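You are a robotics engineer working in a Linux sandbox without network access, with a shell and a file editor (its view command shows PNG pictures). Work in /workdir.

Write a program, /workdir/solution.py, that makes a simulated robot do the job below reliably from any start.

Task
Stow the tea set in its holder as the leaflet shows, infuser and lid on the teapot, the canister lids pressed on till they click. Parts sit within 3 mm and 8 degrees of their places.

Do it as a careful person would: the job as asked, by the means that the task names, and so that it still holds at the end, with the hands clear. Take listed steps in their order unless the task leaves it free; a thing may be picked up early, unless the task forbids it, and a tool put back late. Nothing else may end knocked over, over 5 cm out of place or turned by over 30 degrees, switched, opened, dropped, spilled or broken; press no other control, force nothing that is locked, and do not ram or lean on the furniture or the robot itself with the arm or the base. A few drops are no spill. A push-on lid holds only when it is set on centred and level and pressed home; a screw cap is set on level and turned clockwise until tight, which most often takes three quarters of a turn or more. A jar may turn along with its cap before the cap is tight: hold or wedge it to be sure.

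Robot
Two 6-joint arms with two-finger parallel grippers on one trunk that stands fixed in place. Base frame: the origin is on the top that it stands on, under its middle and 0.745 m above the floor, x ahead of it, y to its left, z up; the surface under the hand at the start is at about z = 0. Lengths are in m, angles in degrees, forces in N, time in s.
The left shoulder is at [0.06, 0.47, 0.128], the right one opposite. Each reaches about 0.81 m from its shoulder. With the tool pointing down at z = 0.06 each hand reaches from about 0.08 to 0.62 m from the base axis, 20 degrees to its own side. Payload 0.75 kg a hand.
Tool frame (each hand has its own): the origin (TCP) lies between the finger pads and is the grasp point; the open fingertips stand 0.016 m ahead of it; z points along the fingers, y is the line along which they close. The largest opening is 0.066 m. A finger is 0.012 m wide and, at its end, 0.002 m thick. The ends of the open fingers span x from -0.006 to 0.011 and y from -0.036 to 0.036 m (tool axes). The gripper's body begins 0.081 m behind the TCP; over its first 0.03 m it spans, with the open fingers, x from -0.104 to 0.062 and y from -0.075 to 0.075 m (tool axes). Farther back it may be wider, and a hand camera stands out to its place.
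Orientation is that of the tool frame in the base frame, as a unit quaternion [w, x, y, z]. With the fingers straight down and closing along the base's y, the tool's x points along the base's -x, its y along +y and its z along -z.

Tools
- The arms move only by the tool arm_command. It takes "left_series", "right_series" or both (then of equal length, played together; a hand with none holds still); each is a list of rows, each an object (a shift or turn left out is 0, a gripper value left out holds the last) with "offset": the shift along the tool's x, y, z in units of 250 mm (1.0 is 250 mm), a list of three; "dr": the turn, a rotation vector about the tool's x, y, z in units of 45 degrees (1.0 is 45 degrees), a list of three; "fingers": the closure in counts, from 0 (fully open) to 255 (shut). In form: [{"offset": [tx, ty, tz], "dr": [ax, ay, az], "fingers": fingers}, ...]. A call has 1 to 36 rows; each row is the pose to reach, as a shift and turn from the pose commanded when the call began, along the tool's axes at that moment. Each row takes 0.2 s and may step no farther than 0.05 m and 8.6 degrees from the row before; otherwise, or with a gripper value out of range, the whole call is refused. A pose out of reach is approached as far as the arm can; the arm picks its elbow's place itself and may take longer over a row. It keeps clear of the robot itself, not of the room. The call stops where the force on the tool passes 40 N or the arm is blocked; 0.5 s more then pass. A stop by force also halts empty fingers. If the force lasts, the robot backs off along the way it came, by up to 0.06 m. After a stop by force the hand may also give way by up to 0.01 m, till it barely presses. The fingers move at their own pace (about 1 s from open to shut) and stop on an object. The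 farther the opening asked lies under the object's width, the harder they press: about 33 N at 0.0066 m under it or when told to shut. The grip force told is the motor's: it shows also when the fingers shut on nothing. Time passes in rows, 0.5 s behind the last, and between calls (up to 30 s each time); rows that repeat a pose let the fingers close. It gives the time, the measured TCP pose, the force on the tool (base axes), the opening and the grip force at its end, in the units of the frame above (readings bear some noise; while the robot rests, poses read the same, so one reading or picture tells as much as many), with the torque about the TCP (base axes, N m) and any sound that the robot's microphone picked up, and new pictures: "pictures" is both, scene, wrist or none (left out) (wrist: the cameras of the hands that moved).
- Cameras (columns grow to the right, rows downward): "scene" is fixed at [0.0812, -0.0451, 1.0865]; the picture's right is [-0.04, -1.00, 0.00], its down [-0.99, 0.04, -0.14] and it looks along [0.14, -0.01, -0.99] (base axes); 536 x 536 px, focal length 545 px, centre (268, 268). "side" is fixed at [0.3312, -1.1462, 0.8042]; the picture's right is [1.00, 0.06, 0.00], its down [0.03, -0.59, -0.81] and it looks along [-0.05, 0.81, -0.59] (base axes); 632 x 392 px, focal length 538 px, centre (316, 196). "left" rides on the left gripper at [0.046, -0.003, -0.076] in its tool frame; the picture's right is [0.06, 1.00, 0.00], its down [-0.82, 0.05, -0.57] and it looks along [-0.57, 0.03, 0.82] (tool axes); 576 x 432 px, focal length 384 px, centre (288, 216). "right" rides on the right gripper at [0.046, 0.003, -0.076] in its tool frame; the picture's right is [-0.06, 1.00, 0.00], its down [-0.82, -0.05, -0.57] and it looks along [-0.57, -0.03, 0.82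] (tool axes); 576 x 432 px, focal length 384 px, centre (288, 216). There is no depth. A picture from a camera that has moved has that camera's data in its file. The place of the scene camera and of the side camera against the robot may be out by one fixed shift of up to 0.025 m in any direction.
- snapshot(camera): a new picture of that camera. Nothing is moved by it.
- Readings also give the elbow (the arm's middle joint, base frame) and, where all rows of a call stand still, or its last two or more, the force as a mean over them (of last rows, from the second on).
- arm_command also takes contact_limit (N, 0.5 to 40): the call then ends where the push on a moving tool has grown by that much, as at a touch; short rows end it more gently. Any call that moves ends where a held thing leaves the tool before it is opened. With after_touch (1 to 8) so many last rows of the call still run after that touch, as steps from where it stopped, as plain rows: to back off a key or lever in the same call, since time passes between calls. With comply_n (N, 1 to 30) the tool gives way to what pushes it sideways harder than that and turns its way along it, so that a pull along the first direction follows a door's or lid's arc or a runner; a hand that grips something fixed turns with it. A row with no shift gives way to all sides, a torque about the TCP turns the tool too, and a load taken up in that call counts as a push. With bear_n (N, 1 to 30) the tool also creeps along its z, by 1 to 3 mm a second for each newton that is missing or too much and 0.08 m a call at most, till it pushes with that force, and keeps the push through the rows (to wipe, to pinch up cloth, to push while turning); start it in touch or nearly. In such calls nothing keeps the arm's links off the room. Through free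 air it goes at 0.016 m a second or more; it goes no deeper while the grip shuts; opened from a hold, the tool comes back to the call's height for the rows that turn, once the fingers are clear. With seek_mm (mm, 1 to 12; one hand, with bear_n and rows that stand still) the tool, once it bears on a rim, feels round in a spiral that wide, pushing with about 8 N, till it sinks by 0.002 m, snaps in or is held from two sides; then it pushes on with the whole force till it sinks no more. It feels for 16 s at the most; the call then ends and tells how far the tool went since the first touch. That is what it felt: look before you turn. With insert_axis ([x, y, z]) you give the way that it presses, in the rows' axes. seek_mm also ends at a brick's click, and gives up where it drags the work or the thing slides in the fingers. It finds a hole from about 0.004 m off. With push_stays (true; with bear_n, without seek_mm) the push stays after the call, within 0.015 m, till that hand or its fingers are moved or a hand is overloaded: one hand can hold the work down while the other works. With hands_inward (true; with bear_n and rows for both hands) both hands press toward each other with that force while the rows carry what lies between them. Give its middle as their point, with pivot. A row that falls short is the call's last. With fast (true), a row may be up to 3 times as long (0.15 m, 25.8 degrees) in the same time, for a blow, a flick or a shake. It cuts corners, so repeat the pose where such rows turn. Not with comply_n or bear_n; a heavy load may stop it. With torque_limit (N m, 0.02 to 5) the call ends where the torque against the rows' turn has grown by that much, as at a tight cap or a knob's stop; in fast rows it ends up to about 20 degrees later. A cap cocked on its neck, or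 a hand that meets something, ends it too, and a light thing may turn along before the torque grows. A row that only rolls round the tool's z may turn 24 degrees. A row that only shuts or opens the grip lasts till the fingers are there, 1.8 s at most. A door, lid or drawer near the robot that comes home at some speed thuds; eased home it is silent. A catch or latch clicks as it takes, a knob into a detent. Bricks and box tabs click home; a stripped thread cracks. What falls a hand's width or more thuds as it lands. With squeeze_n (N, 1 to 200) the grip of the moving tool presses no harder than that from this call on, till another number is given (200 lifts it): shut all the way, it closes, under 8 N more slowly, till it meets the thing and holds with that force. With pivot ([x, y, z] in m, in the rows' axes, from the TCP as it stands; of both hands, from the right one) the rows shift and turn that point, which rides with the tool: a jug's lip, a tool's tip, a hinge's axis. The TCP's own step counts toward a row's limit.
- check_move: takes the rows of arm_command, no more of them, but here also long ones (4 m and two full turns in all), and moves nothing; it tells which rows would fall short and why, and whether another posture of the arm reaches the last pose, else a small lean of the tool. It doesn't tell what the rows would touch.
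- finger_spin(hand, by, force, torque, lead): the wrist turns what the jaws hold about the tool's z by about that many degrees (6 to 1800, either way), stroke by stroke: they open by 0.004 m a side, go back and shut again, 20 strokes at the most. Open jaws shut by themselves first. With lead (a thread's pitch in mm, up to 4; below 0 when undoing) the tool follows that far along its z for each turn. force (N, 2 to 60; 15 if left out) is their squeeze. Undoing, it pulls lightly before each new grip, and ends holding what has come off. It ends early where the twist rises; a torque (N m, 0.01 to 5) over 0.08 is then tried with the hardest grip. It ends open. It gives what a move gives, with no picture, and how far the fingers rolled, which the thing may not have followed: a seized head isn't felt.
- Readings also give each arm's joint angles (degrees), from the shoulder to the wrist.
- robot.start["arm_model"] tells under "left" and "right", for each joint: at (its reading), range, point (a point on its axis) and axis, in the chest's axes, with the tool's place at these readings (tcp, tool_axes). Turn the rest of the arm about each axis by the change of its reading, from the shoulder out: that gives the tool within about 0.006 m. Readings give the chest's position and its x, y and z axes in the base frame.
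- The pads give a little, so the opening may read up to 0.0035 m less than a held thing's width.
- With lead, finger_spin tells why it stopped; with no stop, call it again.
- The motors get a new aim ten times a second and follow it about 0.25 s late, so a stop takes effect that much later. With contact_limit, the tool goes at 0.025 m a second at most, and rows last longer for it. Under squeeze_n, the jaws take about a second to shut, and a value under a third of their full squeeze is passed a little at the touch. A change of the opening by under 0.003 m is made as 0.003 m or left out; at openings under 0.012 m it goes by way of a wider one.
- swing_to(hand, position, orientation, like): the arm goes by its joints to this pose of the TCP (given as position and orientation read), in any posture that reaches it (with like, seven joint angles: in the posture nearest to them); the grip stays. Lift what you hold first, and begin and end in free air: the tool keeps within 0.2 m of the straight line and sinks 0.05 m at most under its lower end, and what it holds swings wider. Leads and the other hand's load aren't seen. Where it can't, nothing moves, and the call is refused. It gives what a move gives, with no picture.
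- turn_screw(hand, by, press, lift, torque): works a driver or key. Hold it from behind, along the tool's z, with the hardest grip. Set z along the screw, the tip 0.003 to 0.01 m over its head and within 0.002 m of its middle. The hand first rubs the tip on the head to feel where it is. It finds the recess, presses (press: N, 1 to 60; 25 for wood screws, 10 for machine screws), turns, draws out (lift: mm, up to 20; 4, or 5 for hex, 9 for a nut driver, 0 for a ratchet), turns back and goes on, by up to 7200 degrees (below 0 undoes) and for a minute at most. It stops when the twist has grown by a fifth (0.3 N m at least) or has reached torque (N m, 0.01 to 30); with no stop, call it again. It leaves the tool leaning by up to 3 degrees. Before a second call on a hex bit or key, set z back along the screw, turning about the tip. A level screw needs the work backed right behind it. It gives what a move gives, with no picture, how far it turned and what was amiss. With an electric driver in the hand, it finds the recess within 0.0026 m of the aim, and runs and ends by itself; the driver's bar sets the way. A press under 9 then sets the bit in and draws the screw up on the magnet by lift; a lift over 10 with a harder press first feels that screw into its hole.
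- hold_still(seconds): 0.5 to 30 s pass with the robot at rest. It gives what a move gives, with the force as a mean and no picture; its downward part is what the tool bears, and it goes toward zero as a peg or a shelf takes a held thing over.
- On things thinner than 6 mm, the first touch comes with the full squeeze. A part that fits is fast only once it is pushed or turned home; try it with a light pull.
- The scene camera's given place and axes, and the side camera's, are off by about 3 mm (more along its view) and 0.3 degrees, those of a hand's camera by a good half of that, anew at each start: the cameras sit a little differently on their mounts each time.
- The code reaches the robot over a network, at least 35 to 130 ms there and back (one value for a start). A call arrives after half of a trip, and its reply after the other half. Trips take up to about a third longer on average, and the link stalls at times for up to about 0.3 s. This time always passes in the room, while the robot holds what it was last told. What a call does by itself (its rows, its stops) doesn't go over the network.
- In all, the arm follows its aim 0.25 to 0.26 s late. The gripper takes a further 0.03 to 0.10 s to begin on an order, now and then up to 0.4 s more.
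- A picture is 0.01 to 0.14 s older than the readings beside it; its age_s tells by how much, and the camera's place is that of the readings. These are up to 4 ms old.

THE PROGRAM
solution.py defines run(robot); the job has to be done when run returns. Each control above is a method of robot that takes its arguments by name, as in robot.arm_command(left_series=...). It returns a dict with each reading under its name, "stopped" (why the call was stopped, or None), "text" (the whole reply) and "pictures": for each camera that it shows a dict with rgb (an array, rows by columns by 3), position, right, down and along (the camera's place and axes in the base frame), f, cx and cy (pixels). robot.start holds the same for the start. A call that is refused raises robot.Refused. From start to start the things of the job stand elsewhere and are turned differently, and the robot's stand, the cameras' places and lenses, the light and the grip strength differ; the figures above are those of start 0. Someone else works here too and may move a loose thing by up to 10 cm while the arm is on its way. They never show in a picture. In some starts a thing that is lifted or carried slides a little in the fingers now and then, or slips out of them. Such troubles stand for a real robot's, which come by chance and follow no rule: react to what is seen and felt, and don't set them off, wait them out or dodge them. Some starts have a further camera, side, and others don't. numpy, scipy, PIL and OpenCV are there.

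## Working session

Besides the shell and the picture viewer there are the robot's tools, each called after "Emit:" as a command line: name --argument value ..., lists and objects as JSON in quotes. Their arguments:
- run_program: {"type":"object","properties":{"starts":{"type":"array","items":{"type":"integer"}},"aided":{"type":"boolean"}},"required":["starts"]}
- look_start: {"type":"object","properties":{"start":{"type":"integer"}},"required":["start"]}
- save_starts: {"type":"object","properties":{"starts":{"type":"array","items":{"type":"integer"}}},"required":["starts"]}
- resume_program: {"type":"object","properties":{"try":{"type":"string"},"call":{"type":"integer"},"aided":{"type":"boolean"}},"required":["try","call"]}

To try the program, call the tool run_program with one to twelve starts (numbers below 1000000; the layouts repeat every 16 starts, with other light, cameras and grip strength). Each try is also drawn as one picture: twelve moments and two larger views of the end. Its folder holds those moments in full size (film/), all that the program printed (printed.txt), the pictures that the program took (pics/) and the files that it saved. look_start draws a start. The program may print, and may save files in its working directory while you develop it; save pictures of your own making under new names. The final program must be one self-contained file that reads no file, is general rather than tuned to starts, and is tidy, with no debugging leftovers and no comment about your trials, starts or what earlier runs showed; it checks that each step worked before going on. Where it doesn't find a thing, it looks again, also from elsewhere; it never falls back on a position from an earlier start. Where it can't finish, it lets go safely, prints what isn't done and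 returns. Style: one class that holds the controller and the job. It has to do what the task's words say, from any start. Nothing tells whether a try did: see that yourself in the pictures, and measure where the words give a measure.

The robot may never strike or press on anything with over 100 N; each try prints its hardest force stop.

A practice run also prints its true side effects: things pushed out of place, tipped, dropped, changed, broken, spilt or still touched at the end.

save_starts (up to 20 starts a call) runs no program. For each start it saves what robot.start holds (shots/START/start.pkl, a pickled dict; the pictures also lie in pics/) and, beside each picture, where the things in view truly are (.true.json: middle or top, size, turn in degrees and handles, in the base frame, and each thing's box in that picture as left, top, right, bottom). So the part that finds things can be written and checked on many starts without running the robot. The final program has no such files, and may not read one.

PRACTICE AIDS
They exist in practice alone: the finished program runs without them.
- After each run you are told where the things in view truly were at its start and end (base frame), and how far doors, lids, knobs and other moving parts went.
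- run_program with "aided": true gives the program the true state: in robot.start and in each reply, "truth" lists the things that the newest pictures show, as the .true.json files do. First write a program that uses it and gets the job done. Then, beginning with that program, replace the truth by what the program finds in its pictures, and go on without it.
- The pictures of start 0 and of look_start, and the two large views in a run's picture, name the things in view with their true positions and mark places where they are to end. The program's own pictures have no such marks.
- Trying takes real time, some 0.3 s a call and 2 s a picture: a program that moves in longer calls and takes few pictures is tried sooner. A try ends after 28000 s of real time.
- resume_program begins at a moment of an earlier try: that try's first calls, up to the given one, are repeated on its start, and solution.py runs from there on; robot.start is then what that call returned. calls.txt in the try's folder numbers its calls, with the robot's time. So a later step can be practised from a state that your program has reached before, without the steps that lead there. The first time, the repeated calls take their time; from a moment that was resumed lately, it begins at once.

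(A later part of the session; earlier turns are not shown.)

View /workdir/v/a.png

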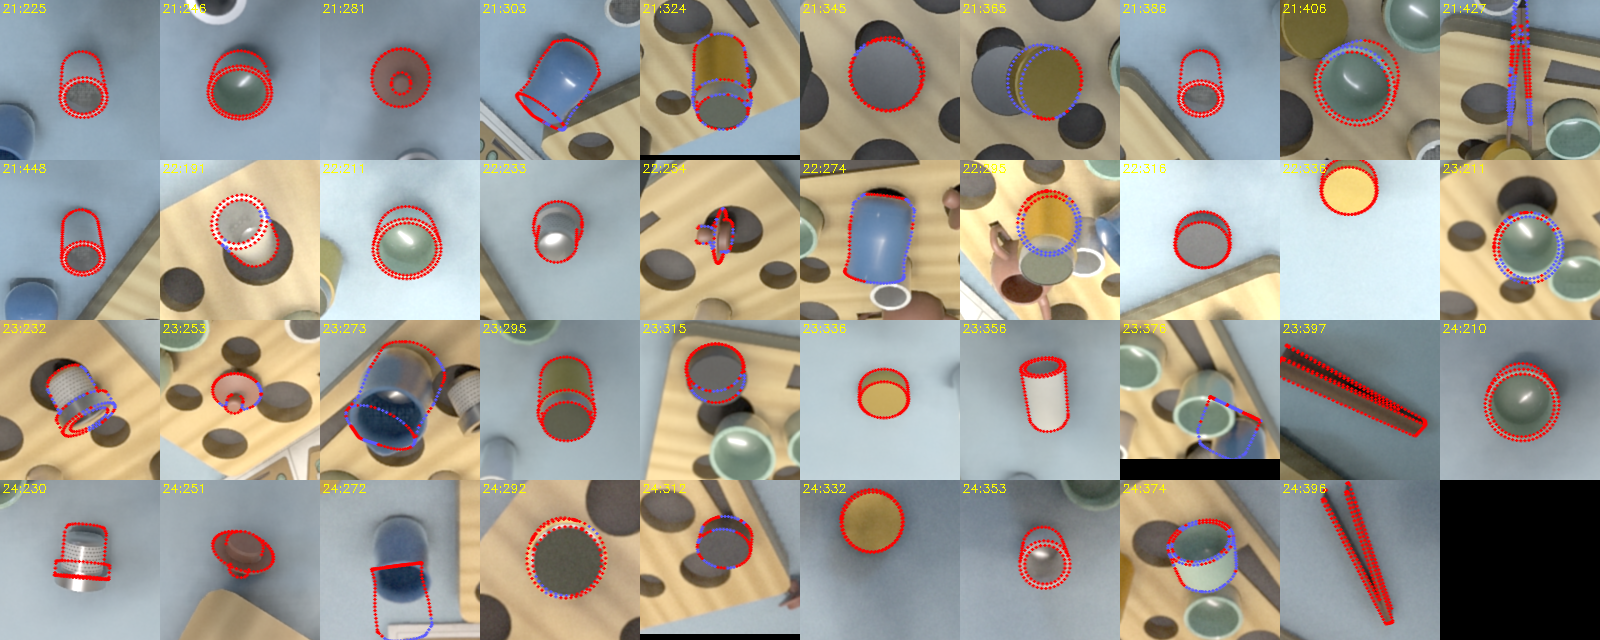

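```bash
cd /workdir; wc -l src/*.py; cat src/a_geometry.py src/b_shapes.py src/c_edges.py
```

```text
  231 src/a_geometry.py
  125 src/b_shapes.py
  149 src/c_edges.py
   91 src/d_kinds.py
  119 src/e_room.py
  204 src/f_finding.py
  394 src/g_class.py
  363 src/h_handling.py
  105 src/i_job.py
    4 src/z_run.py
 1785 total
"""Stows a tea set in its holder with two soft arms, guided by the hand cameras.

The scene camera finds the things. The holder's pockets then serve as a calibration target that
tells where each hand truly is. Every thing is located again from close by before it is gripped,
measured in the hand, and lined up over its place before it is lowered.
Lengths are in metres; angles are in radians unless a name or a comment says degrees.
"""
import itertools
from collections import Counter
from contextlib import suppress
from types import SimpleNamespace

import cv2
import numpy as np
from numpy.linalg import inv, norm
from scipy.optimize import least_squares
from scipy.spatial.transform import Rotation

MM = 0.001
DEG = np.pi / 180
HANDS = ("left", "right")
UP = np.array([0.0, 0.0, 1.0])


class Record(SimpleNamespace):
    """Named values; a record equals only itself."""
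    __eq__, __ne__, __hash__ = object.__eq__, object.__ne__, object.__hash__


# ------------------------------------------------------------------------------------ geometry

def frame(position=(0, 0, 0), rotation=np.eye(3)):
    pose = np.eye(4)
    pose[:3, :3], pose[:3, 3] = rotation, position
    return pose


def about_y(angle):
    c, s = np.cos(angle), np.sin(angle)
    return np.array([[c, 0, s], [0, 1, 0], [-s, 0, c]])


def about_z(angle):
    c, s = np.cos(angle), np.sin(angle)
    return np.array([[c, -s, 0], [s, c, 0], [0, 0, 1]])


def standing(x, y, z=0.0, yaw=0.0):
    return frame((x, y, z), about_z(yaw))


def raised(pose, height):
    return frame(height * UP) @ pose


def carried(pose, points):
    return np.asarray(points) @ pose[:3, :3].T + pose[:3, 3]


def rotation_of(vector):
    return cv2.Rodrigues(np.asarray(vector, float))[0]


def vector_of(rotation):
    return Rotation.from_matrix(rotation).as_rotvec()


def twisted(pose, twist, pivot):
    """The pose shifted by twist[:3] and turned by twist[3:] about the pivot."""
    rotation = rotation_of(twist[3:])
    return frame(pivot + twist[:3] - rotation @ pivot, rotation) @ pose


def between(start, end, share):
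    turn = rotation_of(share * vector_of(start[:3, :3].T @ end[:3, :3]))
    return frame(start[:3, 3] + share * (end[:3, 3] - start[:3, 3]), start[:3, :3] @ turn)


def yaw_of(pose):
    return np.arctan2(pose[1, 0] - pose[0, 1], pose[0, 0] + pose[1, 1])


def laid_flat(pose, height=0.0):
    return standing(*pose[:2, 3], height, yaw_of(pose))


def tilt_of(pose):
    return np.arccos(np.clip(pose[2, 2], -1, 1))


def apart(a, b):
    """Level distance between two poses."""
    return norm(a[:2, 3] - b[:2, 3])


def unlike(a, b, shift=0.03, turn=20 * DEG):
    """How far two poses differ, in units of so much shift and turn."""
    return np.hypot(norm(a[:3, 3] - b[:3, 3]) / shift, norm(vector_of(a[:3, :3].T @ b[:3, :3])) / turn)


def wrapped(angle):
    return (angle + np.pi) % (2 * np.pi) - np.pi


def unit(vectors):
    return vectors / np.maximum(norm(vectors, axis=-1, keepdims=True), 1e-12)


def heading_of(tool):
    return np.arctan2(-tool[0, 1], tool[1, 1])


def pointing_down(heading, lean=0.0):
    """Tool axes with the camera looking along `heading` and the fingers leaning that way."""
    return about_z(heading) @ about_y(np.pi - lean)


# ---------------------------------------------------------------------------------- kinematics

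UPPER_ARM, FOREARM, HAND_LENGTH = np.hypot(0.3, 0.06), 0.3, 0.1997
ELBOW_BEND = np.arctan2(0.06, 0.3)
SHOULDER = {"left": np.array([0.06, 0.47, 0.128]), "right": np.array([0.06, -0.47, 0.128])}
# Plans keep to the easy range of the joints; the moves that carry them out may use the full range.
EASY_RANGE = DEG * np.array([[-130, 130], [-98, 66], [28, 172], [-100, 100], [12, 121], [-168, 168]])
FULL_RANGE = DEG * np.array([[-140, 140], [-101, 69], [15, 176], [-110, 110], [8, 125], [-174, 174]])


def forward(hand, joints):
    """Tool pose for the joints: waist, shoulder, elbow, forearm roll, wrist pitch, wrist roll."""
    waist = about_z(joints[0])
    forearm = waist @ about_y(joints[1] + joints[2])
    tool = forearm @ about_z(joints[3]) @ about_y(joints[4]) @ about_z(joints[5])
    elbow = SHOULDER[hand] + UPPER_ARM * waist @ about_y(joints[1] + ELBOW_BEND)[:, 2]
    return frame(elbow + FOREARM * forearm[:, 2] + HAND_LENGTH * tool[:, 2], tool)


def inverse(hand, pose):
    """Joints for a tool pose, elbow up; a pose beyond reach gives the stretched arm."""
    wrist = pose[:3, 3] - HAND_LENGTH * pose[:3, 2] - SHOULDER[hand]
    cosine = (wrist @ wrist - UPPER_ARM ** 2 - FOREARM ** 2) / (2 * UPPER_ARM * FOREARM)
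    bend = np.arccos(np.clip(cosine, -1, 1))
    waist = np.arctan2(wrist[1], wrist[0])
    upper = (np.arctan2(np.hypot(wrist[0], wrist[1]), wrist[2])
             - np.arctan2(FOREARM * np.sin(bend), UPPER_ARM + FOREARM * np.cos(bend)))
    rest = (about_z(waist) @ about_y(upper + bend)).T @ pose[:3, :3]
    return np.array([waist, upper - ELBOW_BEND, bend + ELBOW_BEND, np.arctan2(rest[1, 2], rest[0, 2]),
                     np.arccos(np.clip(rest[2, 2], -1, 1)), np.arctan2(rest[2, 1], -rest[2, 0])])


def in_range(joints, limits=EASY_RANGE):
    return bool(np.all(joints > limits[:, 0]) and np.all(joints < limits[:, 1]))


def sag(hand, joints):
    """How far gravity pulls each joint beyond its aim."""
    upper, fore = np.sin(joints[1] + ELBOW_BEND), np.sin(joints[1] + joints[2])
    outward = forward(hand, joints)[:3, 2] @ about_z(joints[0])[:, 0]
    return DEG * np.array([0, 0.7 * upper + 0.75 * fore, 0.55 * fore, 0, 0.8 * outward, 0])


FRICTION = DEG * np.array([0.25, 0.65, 0.55, 0.28, 0.15, 0.45])
# For each joint: how briskly its aim crosses the friction when it turns back, and how much of its last miss is made up.
BRISKNESS, TRUST = np.array([1.2, 20, 20, 1.2, 20, 1.2]), np.array([1, 0.5, 0.5, 1, 0.5, 1])
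# How far into its friction the aim of a resting joint may lie; beyond that, the heavy ones creep.
SLACK = np.array([1, 0.3, 0.3, 1, 1, 1])
# An arm's error: six joint offsets, six joint gains, the shift and turn of its base, the turn of its camera.
ERROR_SPREAD = np.r_[DEG * np.array([1.5, 1.5, 1.5, 4, 3, 3]), [0.7 * DEG] * 6, 0.015, 0.015, 0.005,
                     DEG * np.array([0.7, 0.7, 0.7]), [0.25 * DEG] * 3]


def true_tool(hand, joints, error):
    joints = joints + error[:6] + error[6:12] * np.sin(joints - [0, 0, 1.5, 0, 1.5, 0])
    return twisted(forward(hand, joints), error[12:18], SHOULDER[hand])


def true_joints(hand, pose, error, rounds=2):
    """The joint readings at which the tool truly has this pose."""
    base = twisted(np.eye(4), error[12:18], SHOULDER[hand])
    wanted = joints = inverse(hand, inv(base) @ pose)
    for _ in range(rounds):
        joints = wanted - error[:6] - error[6:12] * np.sin(joints - [0, 0, 1.5, 0, 1.5, 0])
    return joints


def lifted(arm, pose, height):
    """The pose raised, and drawn toward the shoulder where the arm would have to stretch too far."""
    pose, inward = raised(pose, height), unit((SHOULDER[arm.hand] - pose[:3, 3]) * (1, 1, 0))
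    for _ in range(25 if height > 0 else 0):
        if true_joints(arm.hand, pose, arm.error)[2] > EASY_RANGE[2, 0]:
            break
        pose = frame(0.004 * inward) @ pose
    return pose


def eased(way, start, end, stride):
    """Poses along way(0..1) that start and end softly and lie no farther apart than the stride."""
    probes = [start] + [way(share) for share in (0.25, 0.5, 0.75)] + [end]
    length = sum(max(norm(b[:3, 3] - a[:3, 3]) / stride, norm(vector_of(a[:3, :3].T @ b[:3, :3])) / (7 * DEG))
                 for a, b in zip(probes, probes[1:]))
    count = int(np.ceil(length)) + (3 if length > 1 else 1)
    speeds = np.minimum(np.minimum(np.arange(count) + 1, count - np.arange(count)), 3)
    return [way(share) for share in np.cumsum(speeds) / speeds.sum()]


def straight(start, end, stride=0.03):
    return eased(lambda share: between(start, end, share), start, end, stride)


def swing(hand, start, end, pull):
    """A way round the shoulder, drawn in by `pull` at its middle; the wrist keeps within its turn."""
    def polar(pose):
        x, y, z = pose[:3, 3] - SHOULDER[hand]
        bearing, heading = np.arctan2(y, x), heading_of(pose)
        return np.array([np.hypot(x, y), bearing, z, wrapped(heading - bearing)]), frame(
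            rotation=about_z(-heading) @ pose[:3, :3])

    (first, first_lean), (last, last_lean) = polar(start), polar(end)

    def way(share):
        radius, bearing, z, turn = first + share * (last - first)
        radius -= pull * np.sin(np.pi * share)
        return frame(SHOULDER[hand] + (radius * np.cos(bearing), radius * np.sin(bearing), z),
                     about_z(bearing + turn)) @ between(first_lean, last_lean, share)

    return eased(way, start, end, 0.035)


def by_joints(hand, start, end):
    """A way on which all joints turn evenly."""
    first, last = inverse(hand, start), inverse(hand, end)
    return eased(lambda share: forward(hand, first + share * (last - first)), start, end, 0.035)

# -------------------------------------------------------------------------------------- shapes
# An outline is a pair of arrays, edge points and their tangents, for a given place of the eye.

def ring_edges(radius, height, count, centre=(0, 0)):
    angles = (np.arange(count) + 0.5) * 2 * np.pi / count
    c, s = np.cos(angles), np.sin(angles)
    return np.c_[centre[0] + radius * c, centre[1] + radius * s, np.full(count, height)], np.c_[-s, c, 0 * c]


def line_edges(corners, spacing):
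    """Points along a polyline, clear of its corners."""
    points, tangents = [], []
    for start, end in zip(corners, corners[1:]):
        count = max(1, round(norm(end - start) / spacing))
        points.append(start + np.outer((np.arange(count) + 0.5) / count, end - start))
        tangents.append(np.tile(unit(end - start), (count, 1)))
    return np.vstack(points), np.vstack(tangents)


def joined(outlines):
    return np.vstack([points for points, _ in outlines]), np.vstack([tangents for _, tangents in outlines])


def turned_shape(profile, rings, tubes=(), lip=None):
    """A body of revolution from its outer profile and the rings that always show, as (radius, height) in mm.

    The clearest ring comes first. Tubes (handle, spout) are rows of x, z and radius. A lip moves that
    ring outward: at so many degrees from x, by so many mm.
    """
    def ring(radius, height):
        return ring_edges(radius, height, round(radius / MM * 2.2))

    profile, creases = MM * np.array(profile, float), [ring(*row) for row in MM * np.array(rings, float)]
    wall, way = line_edges(np.c_[profile, 0 * profile[:, 0]], 3 * MM)
    slopes = unit(np.diff(np.vstack([(0, 0), profile]), axis=0))
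    bends = [(ring(*corner), below, above) for corner, below, above in zip(profile, slopes, slopes[1:])
             if below[0] * above[1] - below[1] * above[0] > 0.01 and corner[1] not in MM * np.array(rings)[:, 1]]
    if lip:
        half = np.r_[0:30:1.5, 30:181:6]
        angles = np.r_[-half[:0:-1], half]
        corners = [about_z(angle * DEG) @ (rings[0][0] + np.interp(abs(angle), *lip), 0, rings[0][1]) for angle in angles]
        creases[0] = line_edges(MM * np.array(corners), 3 * MM)
    axes = [line_edges(MM * np.insert(np.array(tube, float), 1, 0, 1), 3 * MM) for tube in tubes]

    def outline(eye):
        pieces = list(creases)
        for (points, tangents), *sides in bends:
            out = np.c_[unit(points[:, :2]), 0 * points[:, 2]]
            below, above = (((eye - points) * (out * slope[1] - UP * slope[0])).sum(1) > 0 for slope in sides)
            pieces.append((points[below != above], tangents[below != above]))
        cosine = (wall[:, 0] - (wall[:, 1] - eye[2]) * way[:, 0] / np.maximum(way[:, 1], 1e-6)) / np.hypot(*eye[:2])
        grazed = (abs(cosine) < 0.98) & (np.arange(len(wall)) % (1 + int(2 * abs(unit(eye)[2]) ** 4)) == 0)
        for side in (1, -1):
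            angles = np.arctan2(eye[1], eye[0]) + side * np.arccos(cosine[grazed])
            out = np.c_[np.cos(angles), np.sin(angles), 0 * angles]
            points = out * wall[grazed, :1] + UP * wall[grazed, 1:2]
            pieces.append((points, np.cross(unit(eye - points), out * way[grazed, 1:2] - UP * way[grazed, :1])))
            for middle, along in axes:
                flank = unit(np.cross(along[:, :3], eye - middle[:, :3]))
                pieces.append((middle[:, :3] + side * middle[:, 3:] * flank, unit(along[:, :3])))
        points, tangents = joined(pieces)
        ray = points[:, None] + unit(eye - points)[:, None] * MM * np.array([1.5, 3, 5, 8, 12, 17, 23, 30, 40])[:, None]
        solid = np.interp(ray[..., 2], profile[:, 1], profile[:, 0], left=0, right=0) - 0.2 * MM
        shown = ~np.any(np.hypot(ray[..., 0], ray[..., 1]) < solid, 1)
        shown[:sum(len(points) for points, _ in creases)] |= bool(lip) and eye[2] > profile[-1, 1]
        return points[shown], tangents[shown]

    body = np.vstack([ring_edges(radius, height, 16)[0] for radius, height in profile])
    return Record(outline=outline, rising=False, body=body, hull=np.vstack([body] + [middle[:, :3] for middle, _ in axes]),
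                  radius=profile[:, 0].max(), height=profile[-1, 1], ring=MM * np.array(rings[0]))


HOLDER_TOP = 0.030
HOLDER_HALF = np.array([0.118, 0.165])
HOLDER_CORNERS = np.array([(x, y, z) for x in np.linspace(-0.118, 0.118, 9) for y in np.linspace(-0.165, 0.165, 9)
                           for z in (0, HOLDER_TOP)])
ROW_Y = (0.111, 0.037, -0.037, -0.111)
POCKETS = {"black canister": (0.076, 0.130, 0.02177), "teapot": (0.076, 0.048, 0.0314),
           "pitcher": (0.076, -0.051, 0.02527), "gold canister": (0.076, -0.130, 0.02177),
           **{f"aroma cup {n}": (0.011, y, 0.01633) for n, y in enumerate(ROW_Y)},
           **{f"tasting cup {n}": (-0.049, y, 0.02396) for n, y in enumerate(ROW_Y)}}


def holder_shape(filled=()):
    """The edges of the holder's top, without the filled pockets; the wood lies to their right."""
    def cut(*corners, spacing=3.5 * MM):
        return line_edges(np.array([(x * MM, y * MM, HOLDER_TOP) for x, y in corners]), spacing)

    pieces = [ring_edges(radius, HOLDER_TOP, round(radius / MM * 1.8), (x, y))
              for name, (x, y, radius) in POCKETS.items() if name != "teapot" and name not in filled]
    if "teapot" not in filled:
        corners = [(76 + 31.4 * np.cos(a), 48 + 31.4 * np.sin(a)) for a in DEG * np.arange(-60, 241, 30)]
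        pieces += [cut(*corners), cut((71.4, 16), (71.4, -7.6), (80.6, -7.6), (80.6, 16))]
    if "tongs" not in filled:
        pieces.append(cut((-91.2, 71.25), (-100.8, 71.25), (-107.8, -71.25), (-84.2, -71.25), (-91.2, 71.25)))
    sides = (((118, 148), (118, -148)), ((101, -165), (-101, -165)), ((-118, -148), (-118, 148)), ((-101, 165), (101, 165)))
    edges = joined(pieces + [cut(*side, spacing=6 * MM) for side in sides])
    return Record(outline=lambda eye: edges, rising=True)


def flat_shape(*polylines, spacing, rising):
    edges = joined([line_edges(MM * np.array(corners, float), MM * spacing) for corners in polylines])
    return Record(outline=lambda eye: edges, rising=rising)


def on_fingers(points, opening):
    """Points of a finger (mm; y counts outward from its pad) on both fingers, in tool axes."""
    points = MM * np.array(points, float) + (0, opening / 2, 0)
    return points, points * (1, -1, 1)


def fingers_shape(opening):
    edges = joined([line_edges(side, 2 * MM) for corners in (
        [(8.3, 0.1, 16), (-1.6, 0.1, 16), (-20, 5.2, -35)], [(8.3, 4.2, 14), (12.2, 12.1, -5)])
        for side in on_fingers(corners, opening)])
    return Record(outline=lambda eye: edges, rising=False)


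FINGER_BLADE = [(8.3, 0, 16), (-1.6, 0, 16), (8, 3.4, 16), (-20, 5.2, -35), (19.5, 27, -41), (16, 6, -41), (-20, 27, -35)]
FINGER_BASE = [(x, y, z) for x, z in ((21, -40), (26, -46), (28, -60), (-20, -40)) for y in (7, 70)]
LEAFLET_HALF, LEAFLET_LENGTH, LEAFLET_LEAN = 0.21, 0.31, 27.5 * DEG
LEAFLET_CORNERS = np.array([(up * np.sin(LEAFLET_LEAN), side * LEAFLET_HALF, up * np.cos(LEAFLET_LEAN))
                            for up, side in ((0, 1), (LEAFLET_LENGTH, 1), (LEAFLET_LENGTH, -1), (0, -1))])


# ------------------------------------------------------------------------------- edge matching

def camera_pose(picture):
    u, _, v = np.linalg.svd(np.array([picture["right"], picture["down"], picture["along"]], float).T)
    return frame(picture["position"], u @ v)


def make_view(picture, pose):
    """A picture made ready for matching, taken from `pose`."""
    rgb = cv2.GaussianBlur(picture["rgb"].astype(np.float32), (0, 0), 0.7)
    return Record(rgb=rgb, pose=pose, f=picture["f"], centre=np.array([picture["cx"], picture["cy"]], float),
                  hidden=np.zeros(rgb.shape[:2], np.uint8), strength=None)


def project(view, points):
    local = (np.asarray(points) - view.pose[:3, 3]) @ view.pose[:3, :3]
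    return view.centre + view.f * local[..., :2] / np.maximum(local[..., 2:], 0.005)


def on_level(view, pixels, height):
    """Where the rays through the pixels meet a level plane."""
    flat = (np.asarray(pixels, float) - view.centre) / view.f
    rays = np.concatenate([flat, np.ones(flat.shape[:-1] + (1,))], -1) @ view.pose[:3, :3].T
    return view.pose[:3, 3] + rays * (height - view.pose[2, 3]) / np.minimum(rays[..., 2:], -1e-3)


def sample(image, pixels):
    """Bilinear samples of an image at a two-dimensional array of pixels."""
    return cv2.remap(image, (pixels - 0.5).astype(np.float32), None, cv2.INTER_LINEAR,
                     borderMode=cv2.BORDER_REPLICATE)


def in_sight(view, pixels, border=3):
    rows, columns = view.hidden.shape
    u, v = pixels[..., 0], pixels[..., 1]
    inside = (u > border) & (u < columns - border) & (v > border) & (v < rows - border)
    return inside & (view.hidden[np.clip(v, 0, rows - 1).astype(int), np.clip(u, 0, columns - 1).astype(int)] == 0)


def hide(view, points, margin):
    """Marks what lies behind the convex hull of the points as not to be seen."""
    points = points[(points - view.pose[:3, 3]) @ view.pose[:3, 2] > 0.005]
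    if len(points):
        hull = cv2.convexHull(np.clip(project(view, points), -20000, 20000).astype(np.int32))
        cv2.fillConvexPoly(view.hidden, hull, 1)
        cv2.polylines(view.hidden, [hull], True, 1, max(2 * margin, 1))


def edge_strength(view):
    """How clearly an edge runs across each of eight directions, 0 to 1, for every pixel."""
    if view.strength is None:
        dx, dy = (cv2.Sobel(np.log(view.rgb + 20), cv2.CV_32F, *order) * 0.375 for order in ((1, 0), (0, 1)))
        xx, xy, yy = ((a * b).sum(2) for a, b in ((dx, dx), (dx, dy), (dy, dy)))
        maps = []
        for angle in np.arange(8) * np.pi / 8:
            c, s = np.cos(angle), np.sin(angle)
            across, along = c * c * xx + 2 * c * s * xy + s * s * yy, s * s * xx - 2 * c * s * xy + c * c * yy
            maps.append(cv2.GaussianBlur(np.maximum(across - along, 0) / (xx + yy + 0.04), (0, 0), 0.8))
        view.strength = np.array(maps)
    return view.strength


def outline_in(view, shape, pose, pivot):
    """The shape's edge points as pixels, with their normals and their change for a small twist."""
    points, tangents = shape.outline(carried(inv(pose), view.pose[:3, 3]))
    world = carried(pose, points)
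    pixels = project(view, world)
    along = unit(project(view, world + 1e-4 * tangents @ pose[:3, :3].T) - pixels)
    motions = [np.broadcast_to(axis, world.shape) for axis in np.eye(3)]
    motions += [np.cross(axis, world - pivot) for axis in np.eye(3)]
    change = np.stack([(project(view, world + 1e-5 * motion) - pixels) / 1e-5 for motion in motions], -1)
    ahead = (world - view.pose[:3, 3]) @ view.pose[:3, 2] > 0.02
    return pixels[ahead], np.c_[-along[:, 1], along[:, 0]][ahead], change[ahead]


def search_edges(view, shape, spread, pivot):
    """Coarse search within twice the spread for the twist that matches the edges best."""
    pixels, normals, change = outline_in(view, shape, np.eye(4), pivot)
    rows, columns = view.hidden.shape
    near = np.flatnonzero(np.all(abs(pixels - view.centre) < view.centre + 30, 1))
    if len(near) < 12:
        return np.zeros(6)
    near = near[np.linspace(0, len(near) - 1, min(len(near), 110)).astype(int)]
    pixels, normals, change = pixels[near], normals[near], change[near] * spread
    _, sizes, ways = np.linalg.svd(np.einsum("nk,nkj->nj", normals, change), full_matrices=False)
    counts = np.clip(np.round(2 * sizes[:3] / np.sqrt(len(near)) / 1.2), 0, 40).astype(int)
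    while np.prod(2 * counts + 1) > 20000:
        counts = counts * 7 // 8
    steps = np.stack(np.meshgrid(*[np.arange(-n, n + 1) * 2 / max(n, 1) for n in counts]), -1).reshape(-1, 3)
    moved = (steps @ (change @ ways[:3].T).reshape(-1, 3).T).astype(np.float32).reshape(len(steps), -1, 2) + pixels
    u, v = np.clip(moved[..., 0], 0, columns - 1).astype(int), np.clip(moved[..., 1], 0, rows - 1).astype(int)
    direction = np.round(np.arctan2(normals[:, 1], normals[:, 0]) * 8 / np.pi).astype(int) % 8
    score = np.where(in_sight(view, moved), edge_strength(view)[direction, v, u], 0.15).mean(1)
    return steps[np.argmax(score - 0.004 * (steps ** 2).sum(1))] @ ways[:3] * spread


def nearest_edges(view, pixels, normals, reach, rising):
    """Offset and clearness of the edge near each pixel; with `rising`, only where red rises."""
    offsets = np.arange(-reach - 2, reach + 2.01, 0.5)
    profile = sample(view.rgb, pixels[:, None] + offsets[:, None] * normals[:, None])
    step = profile[:, 4:] - profile[:, :-4]
    step = np.maximum(1.7 * step[..., 0], 0) if rising else norm(step, axis=2)
    left, middle, right = step[:, :-2], step[:, 1:-1], step[:, 2:]
    offsets = offsets[3:-3]
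    contrast = (middle >= left) * (middle > right) * middle / (profile[:, 3:-3].mean(2) + 20)
    merit = contrast / (contrast + 0.3) * np.exp(-0.5 * (offsets / reach) ** 2)
    best = np.arange(len(pixels)), merit.argmax(1)
    bend = np.minimum(left[best] - 2 * middle[best] + right[best], -1e-6)
    found = offsets[best[1]] + np.clip(0.25 * (left[best] - right[best]) / bend, -0.5, 0.5)
    return found, contrast[best] ** 2 / (contrast[best] ** 2 + 0.1 ** 2)


def fit_edges(view, shape, guess, spread, pivot=None, search=True, reach=4, restarts=0):
    """Fits the shape's pose to the picture's edges, held to the guess by the spread.

    The spread is a shift (mm) and a turn (degrees) about the pivot, in the shape's own axes. Gives the
    pose, the share of the visible outline that lies on edges and the number of visible points.
    Restarts free a fit that has caught on a neighbouring edge.
    """
    def settle(twist, reach):
        for reach in [r for r in (20, 16, 12, 9, 7, 5, 4, 3, 3, 2, 2) if r <= reach]:
            pixels, normals, change = outline_in(view, shape, twisted(np.eye(4), twist, pivot), pivot + twist[:3])
            seen = in_sight(view, pixels)
            if seen.sum() < 12:
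                return Record(pose=guess, support=0.0, merit=-1.0, seen=0)
            slope = np.einsum("nk,nkj->nj", normals[seen], change[seen])
            offsets, clear = nearest_edges(view, pixels[seen], normals[seen], reach, shape.rising)
            step = np.zeros(6)
            for scale in (0.6, 0.4, 0.3):
                weight = 0.5 * clear / (1 + ((offsets - slope @ step) / (scale * reach)) ** 2) ** 2
                step = np.linalg.solve((slope.T * weight) @ slope + np.diag(spread ** -2),
                                       (slope.T * weight) @ offsets - twist / spread ** 2)
            twist = twist + step
        support = np.mean(clear / (1 + (abs(offsets - slope @ step) / 1.1) ** 4))
        return Record(pose=guess @ twisted(np.eye(4), twist, pivot), support=support, seen=int(seen.sum()),
                      merit=support - 0.006 * np.sum((twist / spread) ** 2), twist=twist, slope=slope * spread)

    spread = np.maximum(np.r_[MM * np.array(spread[:3]), DEG * np.array(spread[3:])], 1e-7)
    pivot = np.zeros(3) if pivot is None else carried(inv(guess), pivot)
    if search:
        edge_strength(view)
    view = Record(**{**vars(view), "pose": inv(guess) @ view.pose})
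    best = settle(search_edges(view, shape, spread, pivot) if search else np.zeros(6), reach)
    for number, kick in enumerate(np.random.default_rng(0).normal(size=(restarts * bool(best.seen), 6))):
        scatter = np.linalg.cholesky(inv(best.slope.T @ best.slope / (8 * best.seen) + np.eye(6)))
        fit = settle(best.twist + spread * (scatter @ kick), 4) if number else settle(np.zeros(6), reach)
        best = max(best, fit, key=lambda fit: fit.merit)
    return best
```

```bash
cd /workdir; cat src/d_kinds.py src/e_room.py
```

```text
# --------------------------------------------------------------------------------- the tea set

def tongs_shape():
    """Two tapering slats on edge that meet at -x. Their short ends count as much as a good part of their length."""
    def edge(line, side, height):
        return line_edges(MM * np.array([(x, side * y, height) for x, y in line]), MM * (0.5 if line in ends else 4))

    outer, inner = [(-70, 3.65), (70, 10.85)], [(-42, 0.5), (70, 8.55)]
    ends = [(-70, 0), (-70, 3.3)], [(70, 8.7), (70, 10.7)]
    tops = [edge(line, side, 16) for line in (outer, inner, *ends) for side in (1, -1)]

    def outline(eye):
        if eye[2] < 0.008:
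            points, tangents = outline(eye * (1, 1, -1) + 0.0161 * UP)
            return points * (1, 1, -1) + 0.016 * UP, tangents * (1, 1, -1)
        near, steepness = np.copysign(1, eye[1]), (eye[2] - 0.008) / max(abs(eye[1]), MM)
        pieces = tops if steepness > 0.3 else [edge(outer, near, 16)]
        if steepness < 0.7:
            pieces = pieces + [line_edges(MM * np.array([(x, near * y, 0), (x, near * y, 16)]), 1.5 * MM) for x, y in outer]
        return joined(pieces + [edge(outer, near, 0)] * int(abs(eye[1]) > 0.02)
                      + [edge(end, side, 0) for end in ends for side in (1, -1) if eye[0] / MM / end[0][0] > 1.15])

    body = MM * np.array([(x, side * y, z) for x, y in np.linspace(*outer, 15) for side in (1, -1) for z in (0, 16)])
    return Record(outline=outline, rising=False, body=body, hull=body, radius=0.006, height=0.016, ring=None)


def kind(shape, colour, tip, width, turns=None, posts=()):
    """How a kind of part looks and is gripped (mm and degrees).

    `tip` is the height of the fingertips and `width` the opening in a grip. A part that is not round has
    `turns`, the headings from which it may be gripped, and `posts`: x, radius and top of what juts out.
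    """
    return Record(shape=shape, colour=colour, tip=tip * MM, width=width * MM, turns=turns,
                  posts=MM * np.array(posts, float).reshape(-1, 3))


TEAPOT = turned_shape([(20, 0), (27.8, 7.9), (29.7, 20.6), (27.7, 34.6), (20, 45)], [(17.76, 45.3)],
                      tubes=[[(28, 33.9, 3.1), (46.6, 39, 3.1), (52.3, 26.5, 3.1), (43.1, 13.2, 3.1), (28, 10.7, 3.1)],
                             [(-28, 26, 5.7), (-39.1, 30.6, 4.9), (-47.3, 43.5, 3.4)]])
INFUSER = turned_shape([(14, 0), (15.8, 3.5), (15.8, 27.8), (20.35, 27.81), (20.35, 38)],
                       [(14.6, 38), (20.35, 38), (13.35, 36.8)])
TEAPOT_LID = turned_shape([(10.6, 0), (12.2, 1.5), (12.2, 7), (20.65, 7.01), (20.65, 7.3), (5.1, 14.5), (6.55, 16.4),
                           (6.55, 24.2), (4, 26)], [(20.65, 7.3)])
PITCHER = turned_shape([(18, 0), (24.5, 7), (24.7, 26), (21.6, 47.9), (23.35, 60)], [(23.35, 60)],
                       lip=((0, 2, 6, 14, 25, 40), (5.6, 5.4, 4.3, 2.2, 0.6, 0)))
CANISTER = turned_shape([(20.1, 0), (21.4, 1.2), (21.4, 50), (18.4, 50.01), (18.4, 60)], [(17.85, 60), (21.4, 50)])
CANISTER_LID = turned_shape([(22.5, 0), (22.5, 15.3), (21.7, 16.3)], [(21.7, 16.3), (22.5, 0)])
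AROMA_CUP = turned_shape([(12.8, 0), (15.5, 5), (16.1, 30), (16.45, 50)], [(13.35, 50), (16.45, 50)])
TASTING_CUP = turned_shape([(16, 0), (22.4, 7.7), (23.7, 22), (24.35, 36)], [(24.35, 36), (21.3, 36)])
# Red and blue against green, in logarithms and relative to the table. White, steel and black are plain.
TINTS = {"plain": (0.12, -0.08), "green": (-0.05, -0.2), "blue": (-0.12, 0.2), "clay": (0.42, -0.18), "gold": (0.26, -0.55)}
KINDS = {
    "teapot": kind(TEAPOT, "clay", 20, 59.5, turns=(0, 15, -15, 30, -30, 180, 165, -165, 150, -150),
                   posts=[(43, 12, 42), (-41, 11, 46)]),
    "infuser": kind(INFUSER, "plain", 30.5, 40.5),
    "teapot lid": kind(TEAPOT_LID, "clay", 15, 13),
    "pitcher": kind(PITCHER, "blue", 23, 49, turns=(0, 15, -15, 30, -30, 45, -45, 180, 165, -165, 150, -150, 135, -135)),
    "black canister": kind(CANISTER, "plain", 32, 42.5),
    "gold canister": kind(CANISTER, "gold", 32, 42.5),
    "black lid": kind(CANISTER_LID, "plain", 3.5, 45),
    "gold lid": kind(CANISTER_LID, "gold", 3.5, 45),
    "aroma cup": kind(AROMA_CUP, "plain", 32, 32),
    "tasting cup": kind(TASTING_CUP, "green", 21, 48),
    "tongs": kind(tongs_shape(), "clay", 8, 14.5, turns=(0, 180),
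                  posts=[(x, 9 + x / 18, 16) for x in range(-63, 64, 14)]),
}
# The tongs go in heel first: tilted, and a little toward their tips.
TONGS_ENDS, HEEL_FIRST = np.array([(-0.07, 0, 0), (0.07, 0, 0)]), frame((0.0025, 0, 0.0061), about_y(-5 * DEG))


def place(kind, depth, pocket=None, yaw=0, on=None, height=None):
    """A place in a pocket of the holder or `on` another part; the part sinks in by `depth` (mm)."""
    x, y = POCKETS[pocket][:2] if pocket in POCKETS else pocket or (0, 0)
    return Record(kind=kind, depth=depth * MM, on=on,
                  pose=standing(x, y, HOLDER_TOP - depth * MM if on is None else height * MM, yaw * DEG))


# In the leaflet's order.
PLACES = {
    "teapot": place("teapot", 18, "teapot", yaw=-90),
    "infuser": place("infuser", 28, on="teapot", height=17),
    "teapot lid": place("teapot lid", 7, on="infuser", height=31),
    "pitcher": place("pitcher", 18, "pitcher", yaw=-90),
    **{name: place(name, 18, name) for name in ("black canister", "gold canister")},
    **{f"{colour} lid": place(f"{colour} lid", 10, on=f"{colour} canister", height=50) for colour in ("black", "gold")},
    **{f"aroma cup {n}": place("aroma cup", 18, f"aroma cup {n}") for n in range(4)},
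    **{f"tasting cup {n}": place("tasting cup", 14, f"tasting cup {n}") for n in range(4)},
    "tongs": place("tongs", 6, (-0.096, 0), yaw=-90),
}


# ------------------------------------------------------------------------------------ the room

BACK_WALL, NEAREST_LEFT_WALL, WALL_BEYOND_THINGS = 0.685, 0.58, 0.135
TABLE_CELLS = np.array([(x, y, 0) for x in np.arange(-0.03, 0.63, 0.02) for y in np.arange(-0.64, 0.65, 0.02)])
PAD, FINGERTIP = np.array([0.003, 0, 0.010]), np.array([0.003, 0, 0.016])
FULL_OPENING, HAND_HALF_WIDTH = 0.066, 0.075
FINGER_EDGES = np.vstack([np.linspace(tip, root, 9) for tip, root in (
    ((8.3, 0, 16), (16, 7, -60)), ((-1.6, 0, 16), (-29, 8, -60)),
    ((8.3, 3.4, 16), (23, 35, -60)), ((-1.6, 3.4, 16), (-29, 30, -60)))] + [[(26, 42, -46), (26, 20, -46), (-15, 42, -46)]])
GRIPPER_BODY = MM * np.array(
    [(x, y, z) for z in (-81, -111) for x in (-40, -13, 13, 40) for y in range(-75, 76, 25)]
    + [(x, y, z) for z in (-81, -111) for x in (-104, -82, -60, 65) for y in (-28, 0, 28)]
    + [(64, y, -64) for y in (-22, 0, 22)]
    + [(45 * x, 45 * y, z) for z in (-150, -200) for x, y in ((1, 0), (-1, 0), (0, 1), (0, -1))], float)
# Posts are upright cylinders: x, y, radius, top. These are the camera mast and the feet of the arms.
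ROBOT_POSTS = np.array([(0, 0, 0.058, 0.085), (-0.005, 0, 0.04, 0.9)] + [
    (x, y, radius, top) for y in (0.47, -0.47)
    for x, radius, top in ((0.06, 0.112, 0.015), (0.06, 0.088, 0.12), (0.06, 0.076, 0.19), (-0.08, 0.085, 0.095))])


def stands_on_table(thing):
    return tilt_of(thing.pose) < 3 * DEG and thing.pose[2, 3] < 0.006


def middle_of(kind, pose):
    return carried(pose, KINDS[kind].shape.height / 2 * UP)


def posts_of(thing):
    kind, pose = KINDS[thing.kind], thing.pose
    radius, height = kind.shape.radius, kind.shape.height
    if tilt_of(pose) < 15 * DEG:
        posts = np.vstack([(0, radius, height), kind.posts])
        tops = carried(pose, posts[:, :1] * (1, 0, 0) + posts[:, 2:] * UP)
        return np.c_[tops[:, :2], posts[:, 1], tops[:, 2]]
    points = carried(pose, kind.shape.hull)
    return np.c_[points[:, :2], np.full(len(points), 4 * MM), np.full(len(points), points[:, 2].max())]


def clearance(room, points):
    """Each point's distance from the holder, the leaflet, the posts and the walls."""
    def outside(*gaps):
        gaps = np.array(gaps)
        return np.where(gaps.max(0) > 0, norm(np.maximum(gaps, 0), axis=0), gaps.max(0))

    posts = outside(norm(points[:, None, :2] - room.posts[:, :2], axis=2) - room.posts[:, 2], points[:, 2:] - room.posts[:, 3])
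    x, y, z = carried(inv(room.leaflet), points).T
    leaflet = outside(z * np.sin(LEAFLET_LEAN) - x * np.cos(LEAFLET_LEAN), abs(y) - room.leaflet_half, z - 0.285) - 8 * MM
    x, y, z = carried(inv(room.holder), points).T
    holder = outside(abs(x) - HOLDER_HALF[0], abs(y) - HOLDER_HALF[1], z - HOLDER_TOP)
    return np.min([posts.min(1), leaflet, holder, BACK_WALL - points[:, 0], room.left_wall - points[:, 1]], 0)


def hand_clearance(room, hand, pose, joints, opening, load=None):
    """The least room left round the arm, its gripper and the points of a load (in tool axes).

    The fingertips may come close to the table and to the holder's top.
    """
    fingers = carried(pose, np.vstack(on_fingers(FINGER_EDGES, opening)))
    body = carried(pose, GRIPPER_BODY)
    upper_arm = about_z(joints[0]) @ about_y(joints[1] + ELBOW_BEND)[:, 2]
    elbow = SHOULDER[hand] + UPPER_ARM * upper_arm
    forearm = np.linspace(elbow, pose[:3, 3] - HAND_LENGTH * pose[:3, 2], 5)
    along = np.clip((body - SHOULDER[hand]) @ upper_arm, 0, UPPER_ARM)
    over_holder = np.all(abs(carried(inv(room.holder), fingers)[:, :2]) < HOLDER_HALF, 1)
    floor = HOLDER_TOP * over_holder
    above = fingers[:, 2] - floor
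    fingers[:, 2] += over_holder * np.clip(0.015 - above, 0, 0.015) * (above > -MM)
    gaps = [clearance(room, np.vstack([fingers, body])).min(), above.min() + 0.012, body[:, 2].min() - 0.005,
            clearance(room, forearm).min() - 0.04, room.left_wall - elbow[1] - 0.065,
            norm(body - SHOULDER[hand] - np.outer(along, upper_arm), axis=1).min() - 0.04]
    if load is not None:
        load = carried(pose, load)
        gaps += [clearance(room, load).min(), load[:, 2].min()]
    return min(gaps)


LEANS = (0, 10, -10, 18, -18, 25, -25, 32, -32)
STEEP_LEANS = (40, -40, 48, -48, 56, -56)
HOVER, SLIDE_ROOM = 0.018, 0.006


def grip_on(kind, turn, lean):
    """The tool's pose in the thing's axes."""
    rotation = pointing_down(turn, lean)
    return frame((kind.tip + 0.006 * np.cos(lean) + 0.005 * abs(np.sin(lean))) * UP - rotation @ PAD, rotation)


def backed_off(kind, grip, gap):
    """The grip drawn back along the fingers till their tips are so far clear of the thing."""
    near = kind.shape.body[abs(kind.shape.body[:, 0]) < 0.035]
    return grip @ frame((0, 0, carried(inv(grip), near)[:, 2].min() - FINGERTIP[2] - gap))


def look_at(kind, grip):
    """The pose behind a grip from which the camera has the whole thing in view."""
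    length = np.ptp(kind.shape.hull[:, 0])
    return backed_off(kind, grip, 0.026 + 0.4 * length) @ frame((max(0.4 * length - 0.015, 0), 0, 0))


def facing(arm, target, heading, lean, distance):
    """The tool's pose from which the camera has the target at that distance, well ahead of the fingers."""
    rotation = pointing_down(heading, lean)
    return frame(target - distance * pointing_down(heading, lean + 20 * DEG)[:, 2] - rotation @ arm.mount[:3, 3], rotation)


def stations(kind, pose, grip, height):
    """The tool's poses in taking or leaving a thing: at the grip, so far above it, and looking on."""
    return [pose @ grip, raised(pose @ grip, height), pose @ look_at(kind, grip)]


def wide(kind):
    return min(kind.width + 0.016, FULL_OPENING)


def loose(kind):
    return min(kind.width + 0.009, FULL_OPENING)
```

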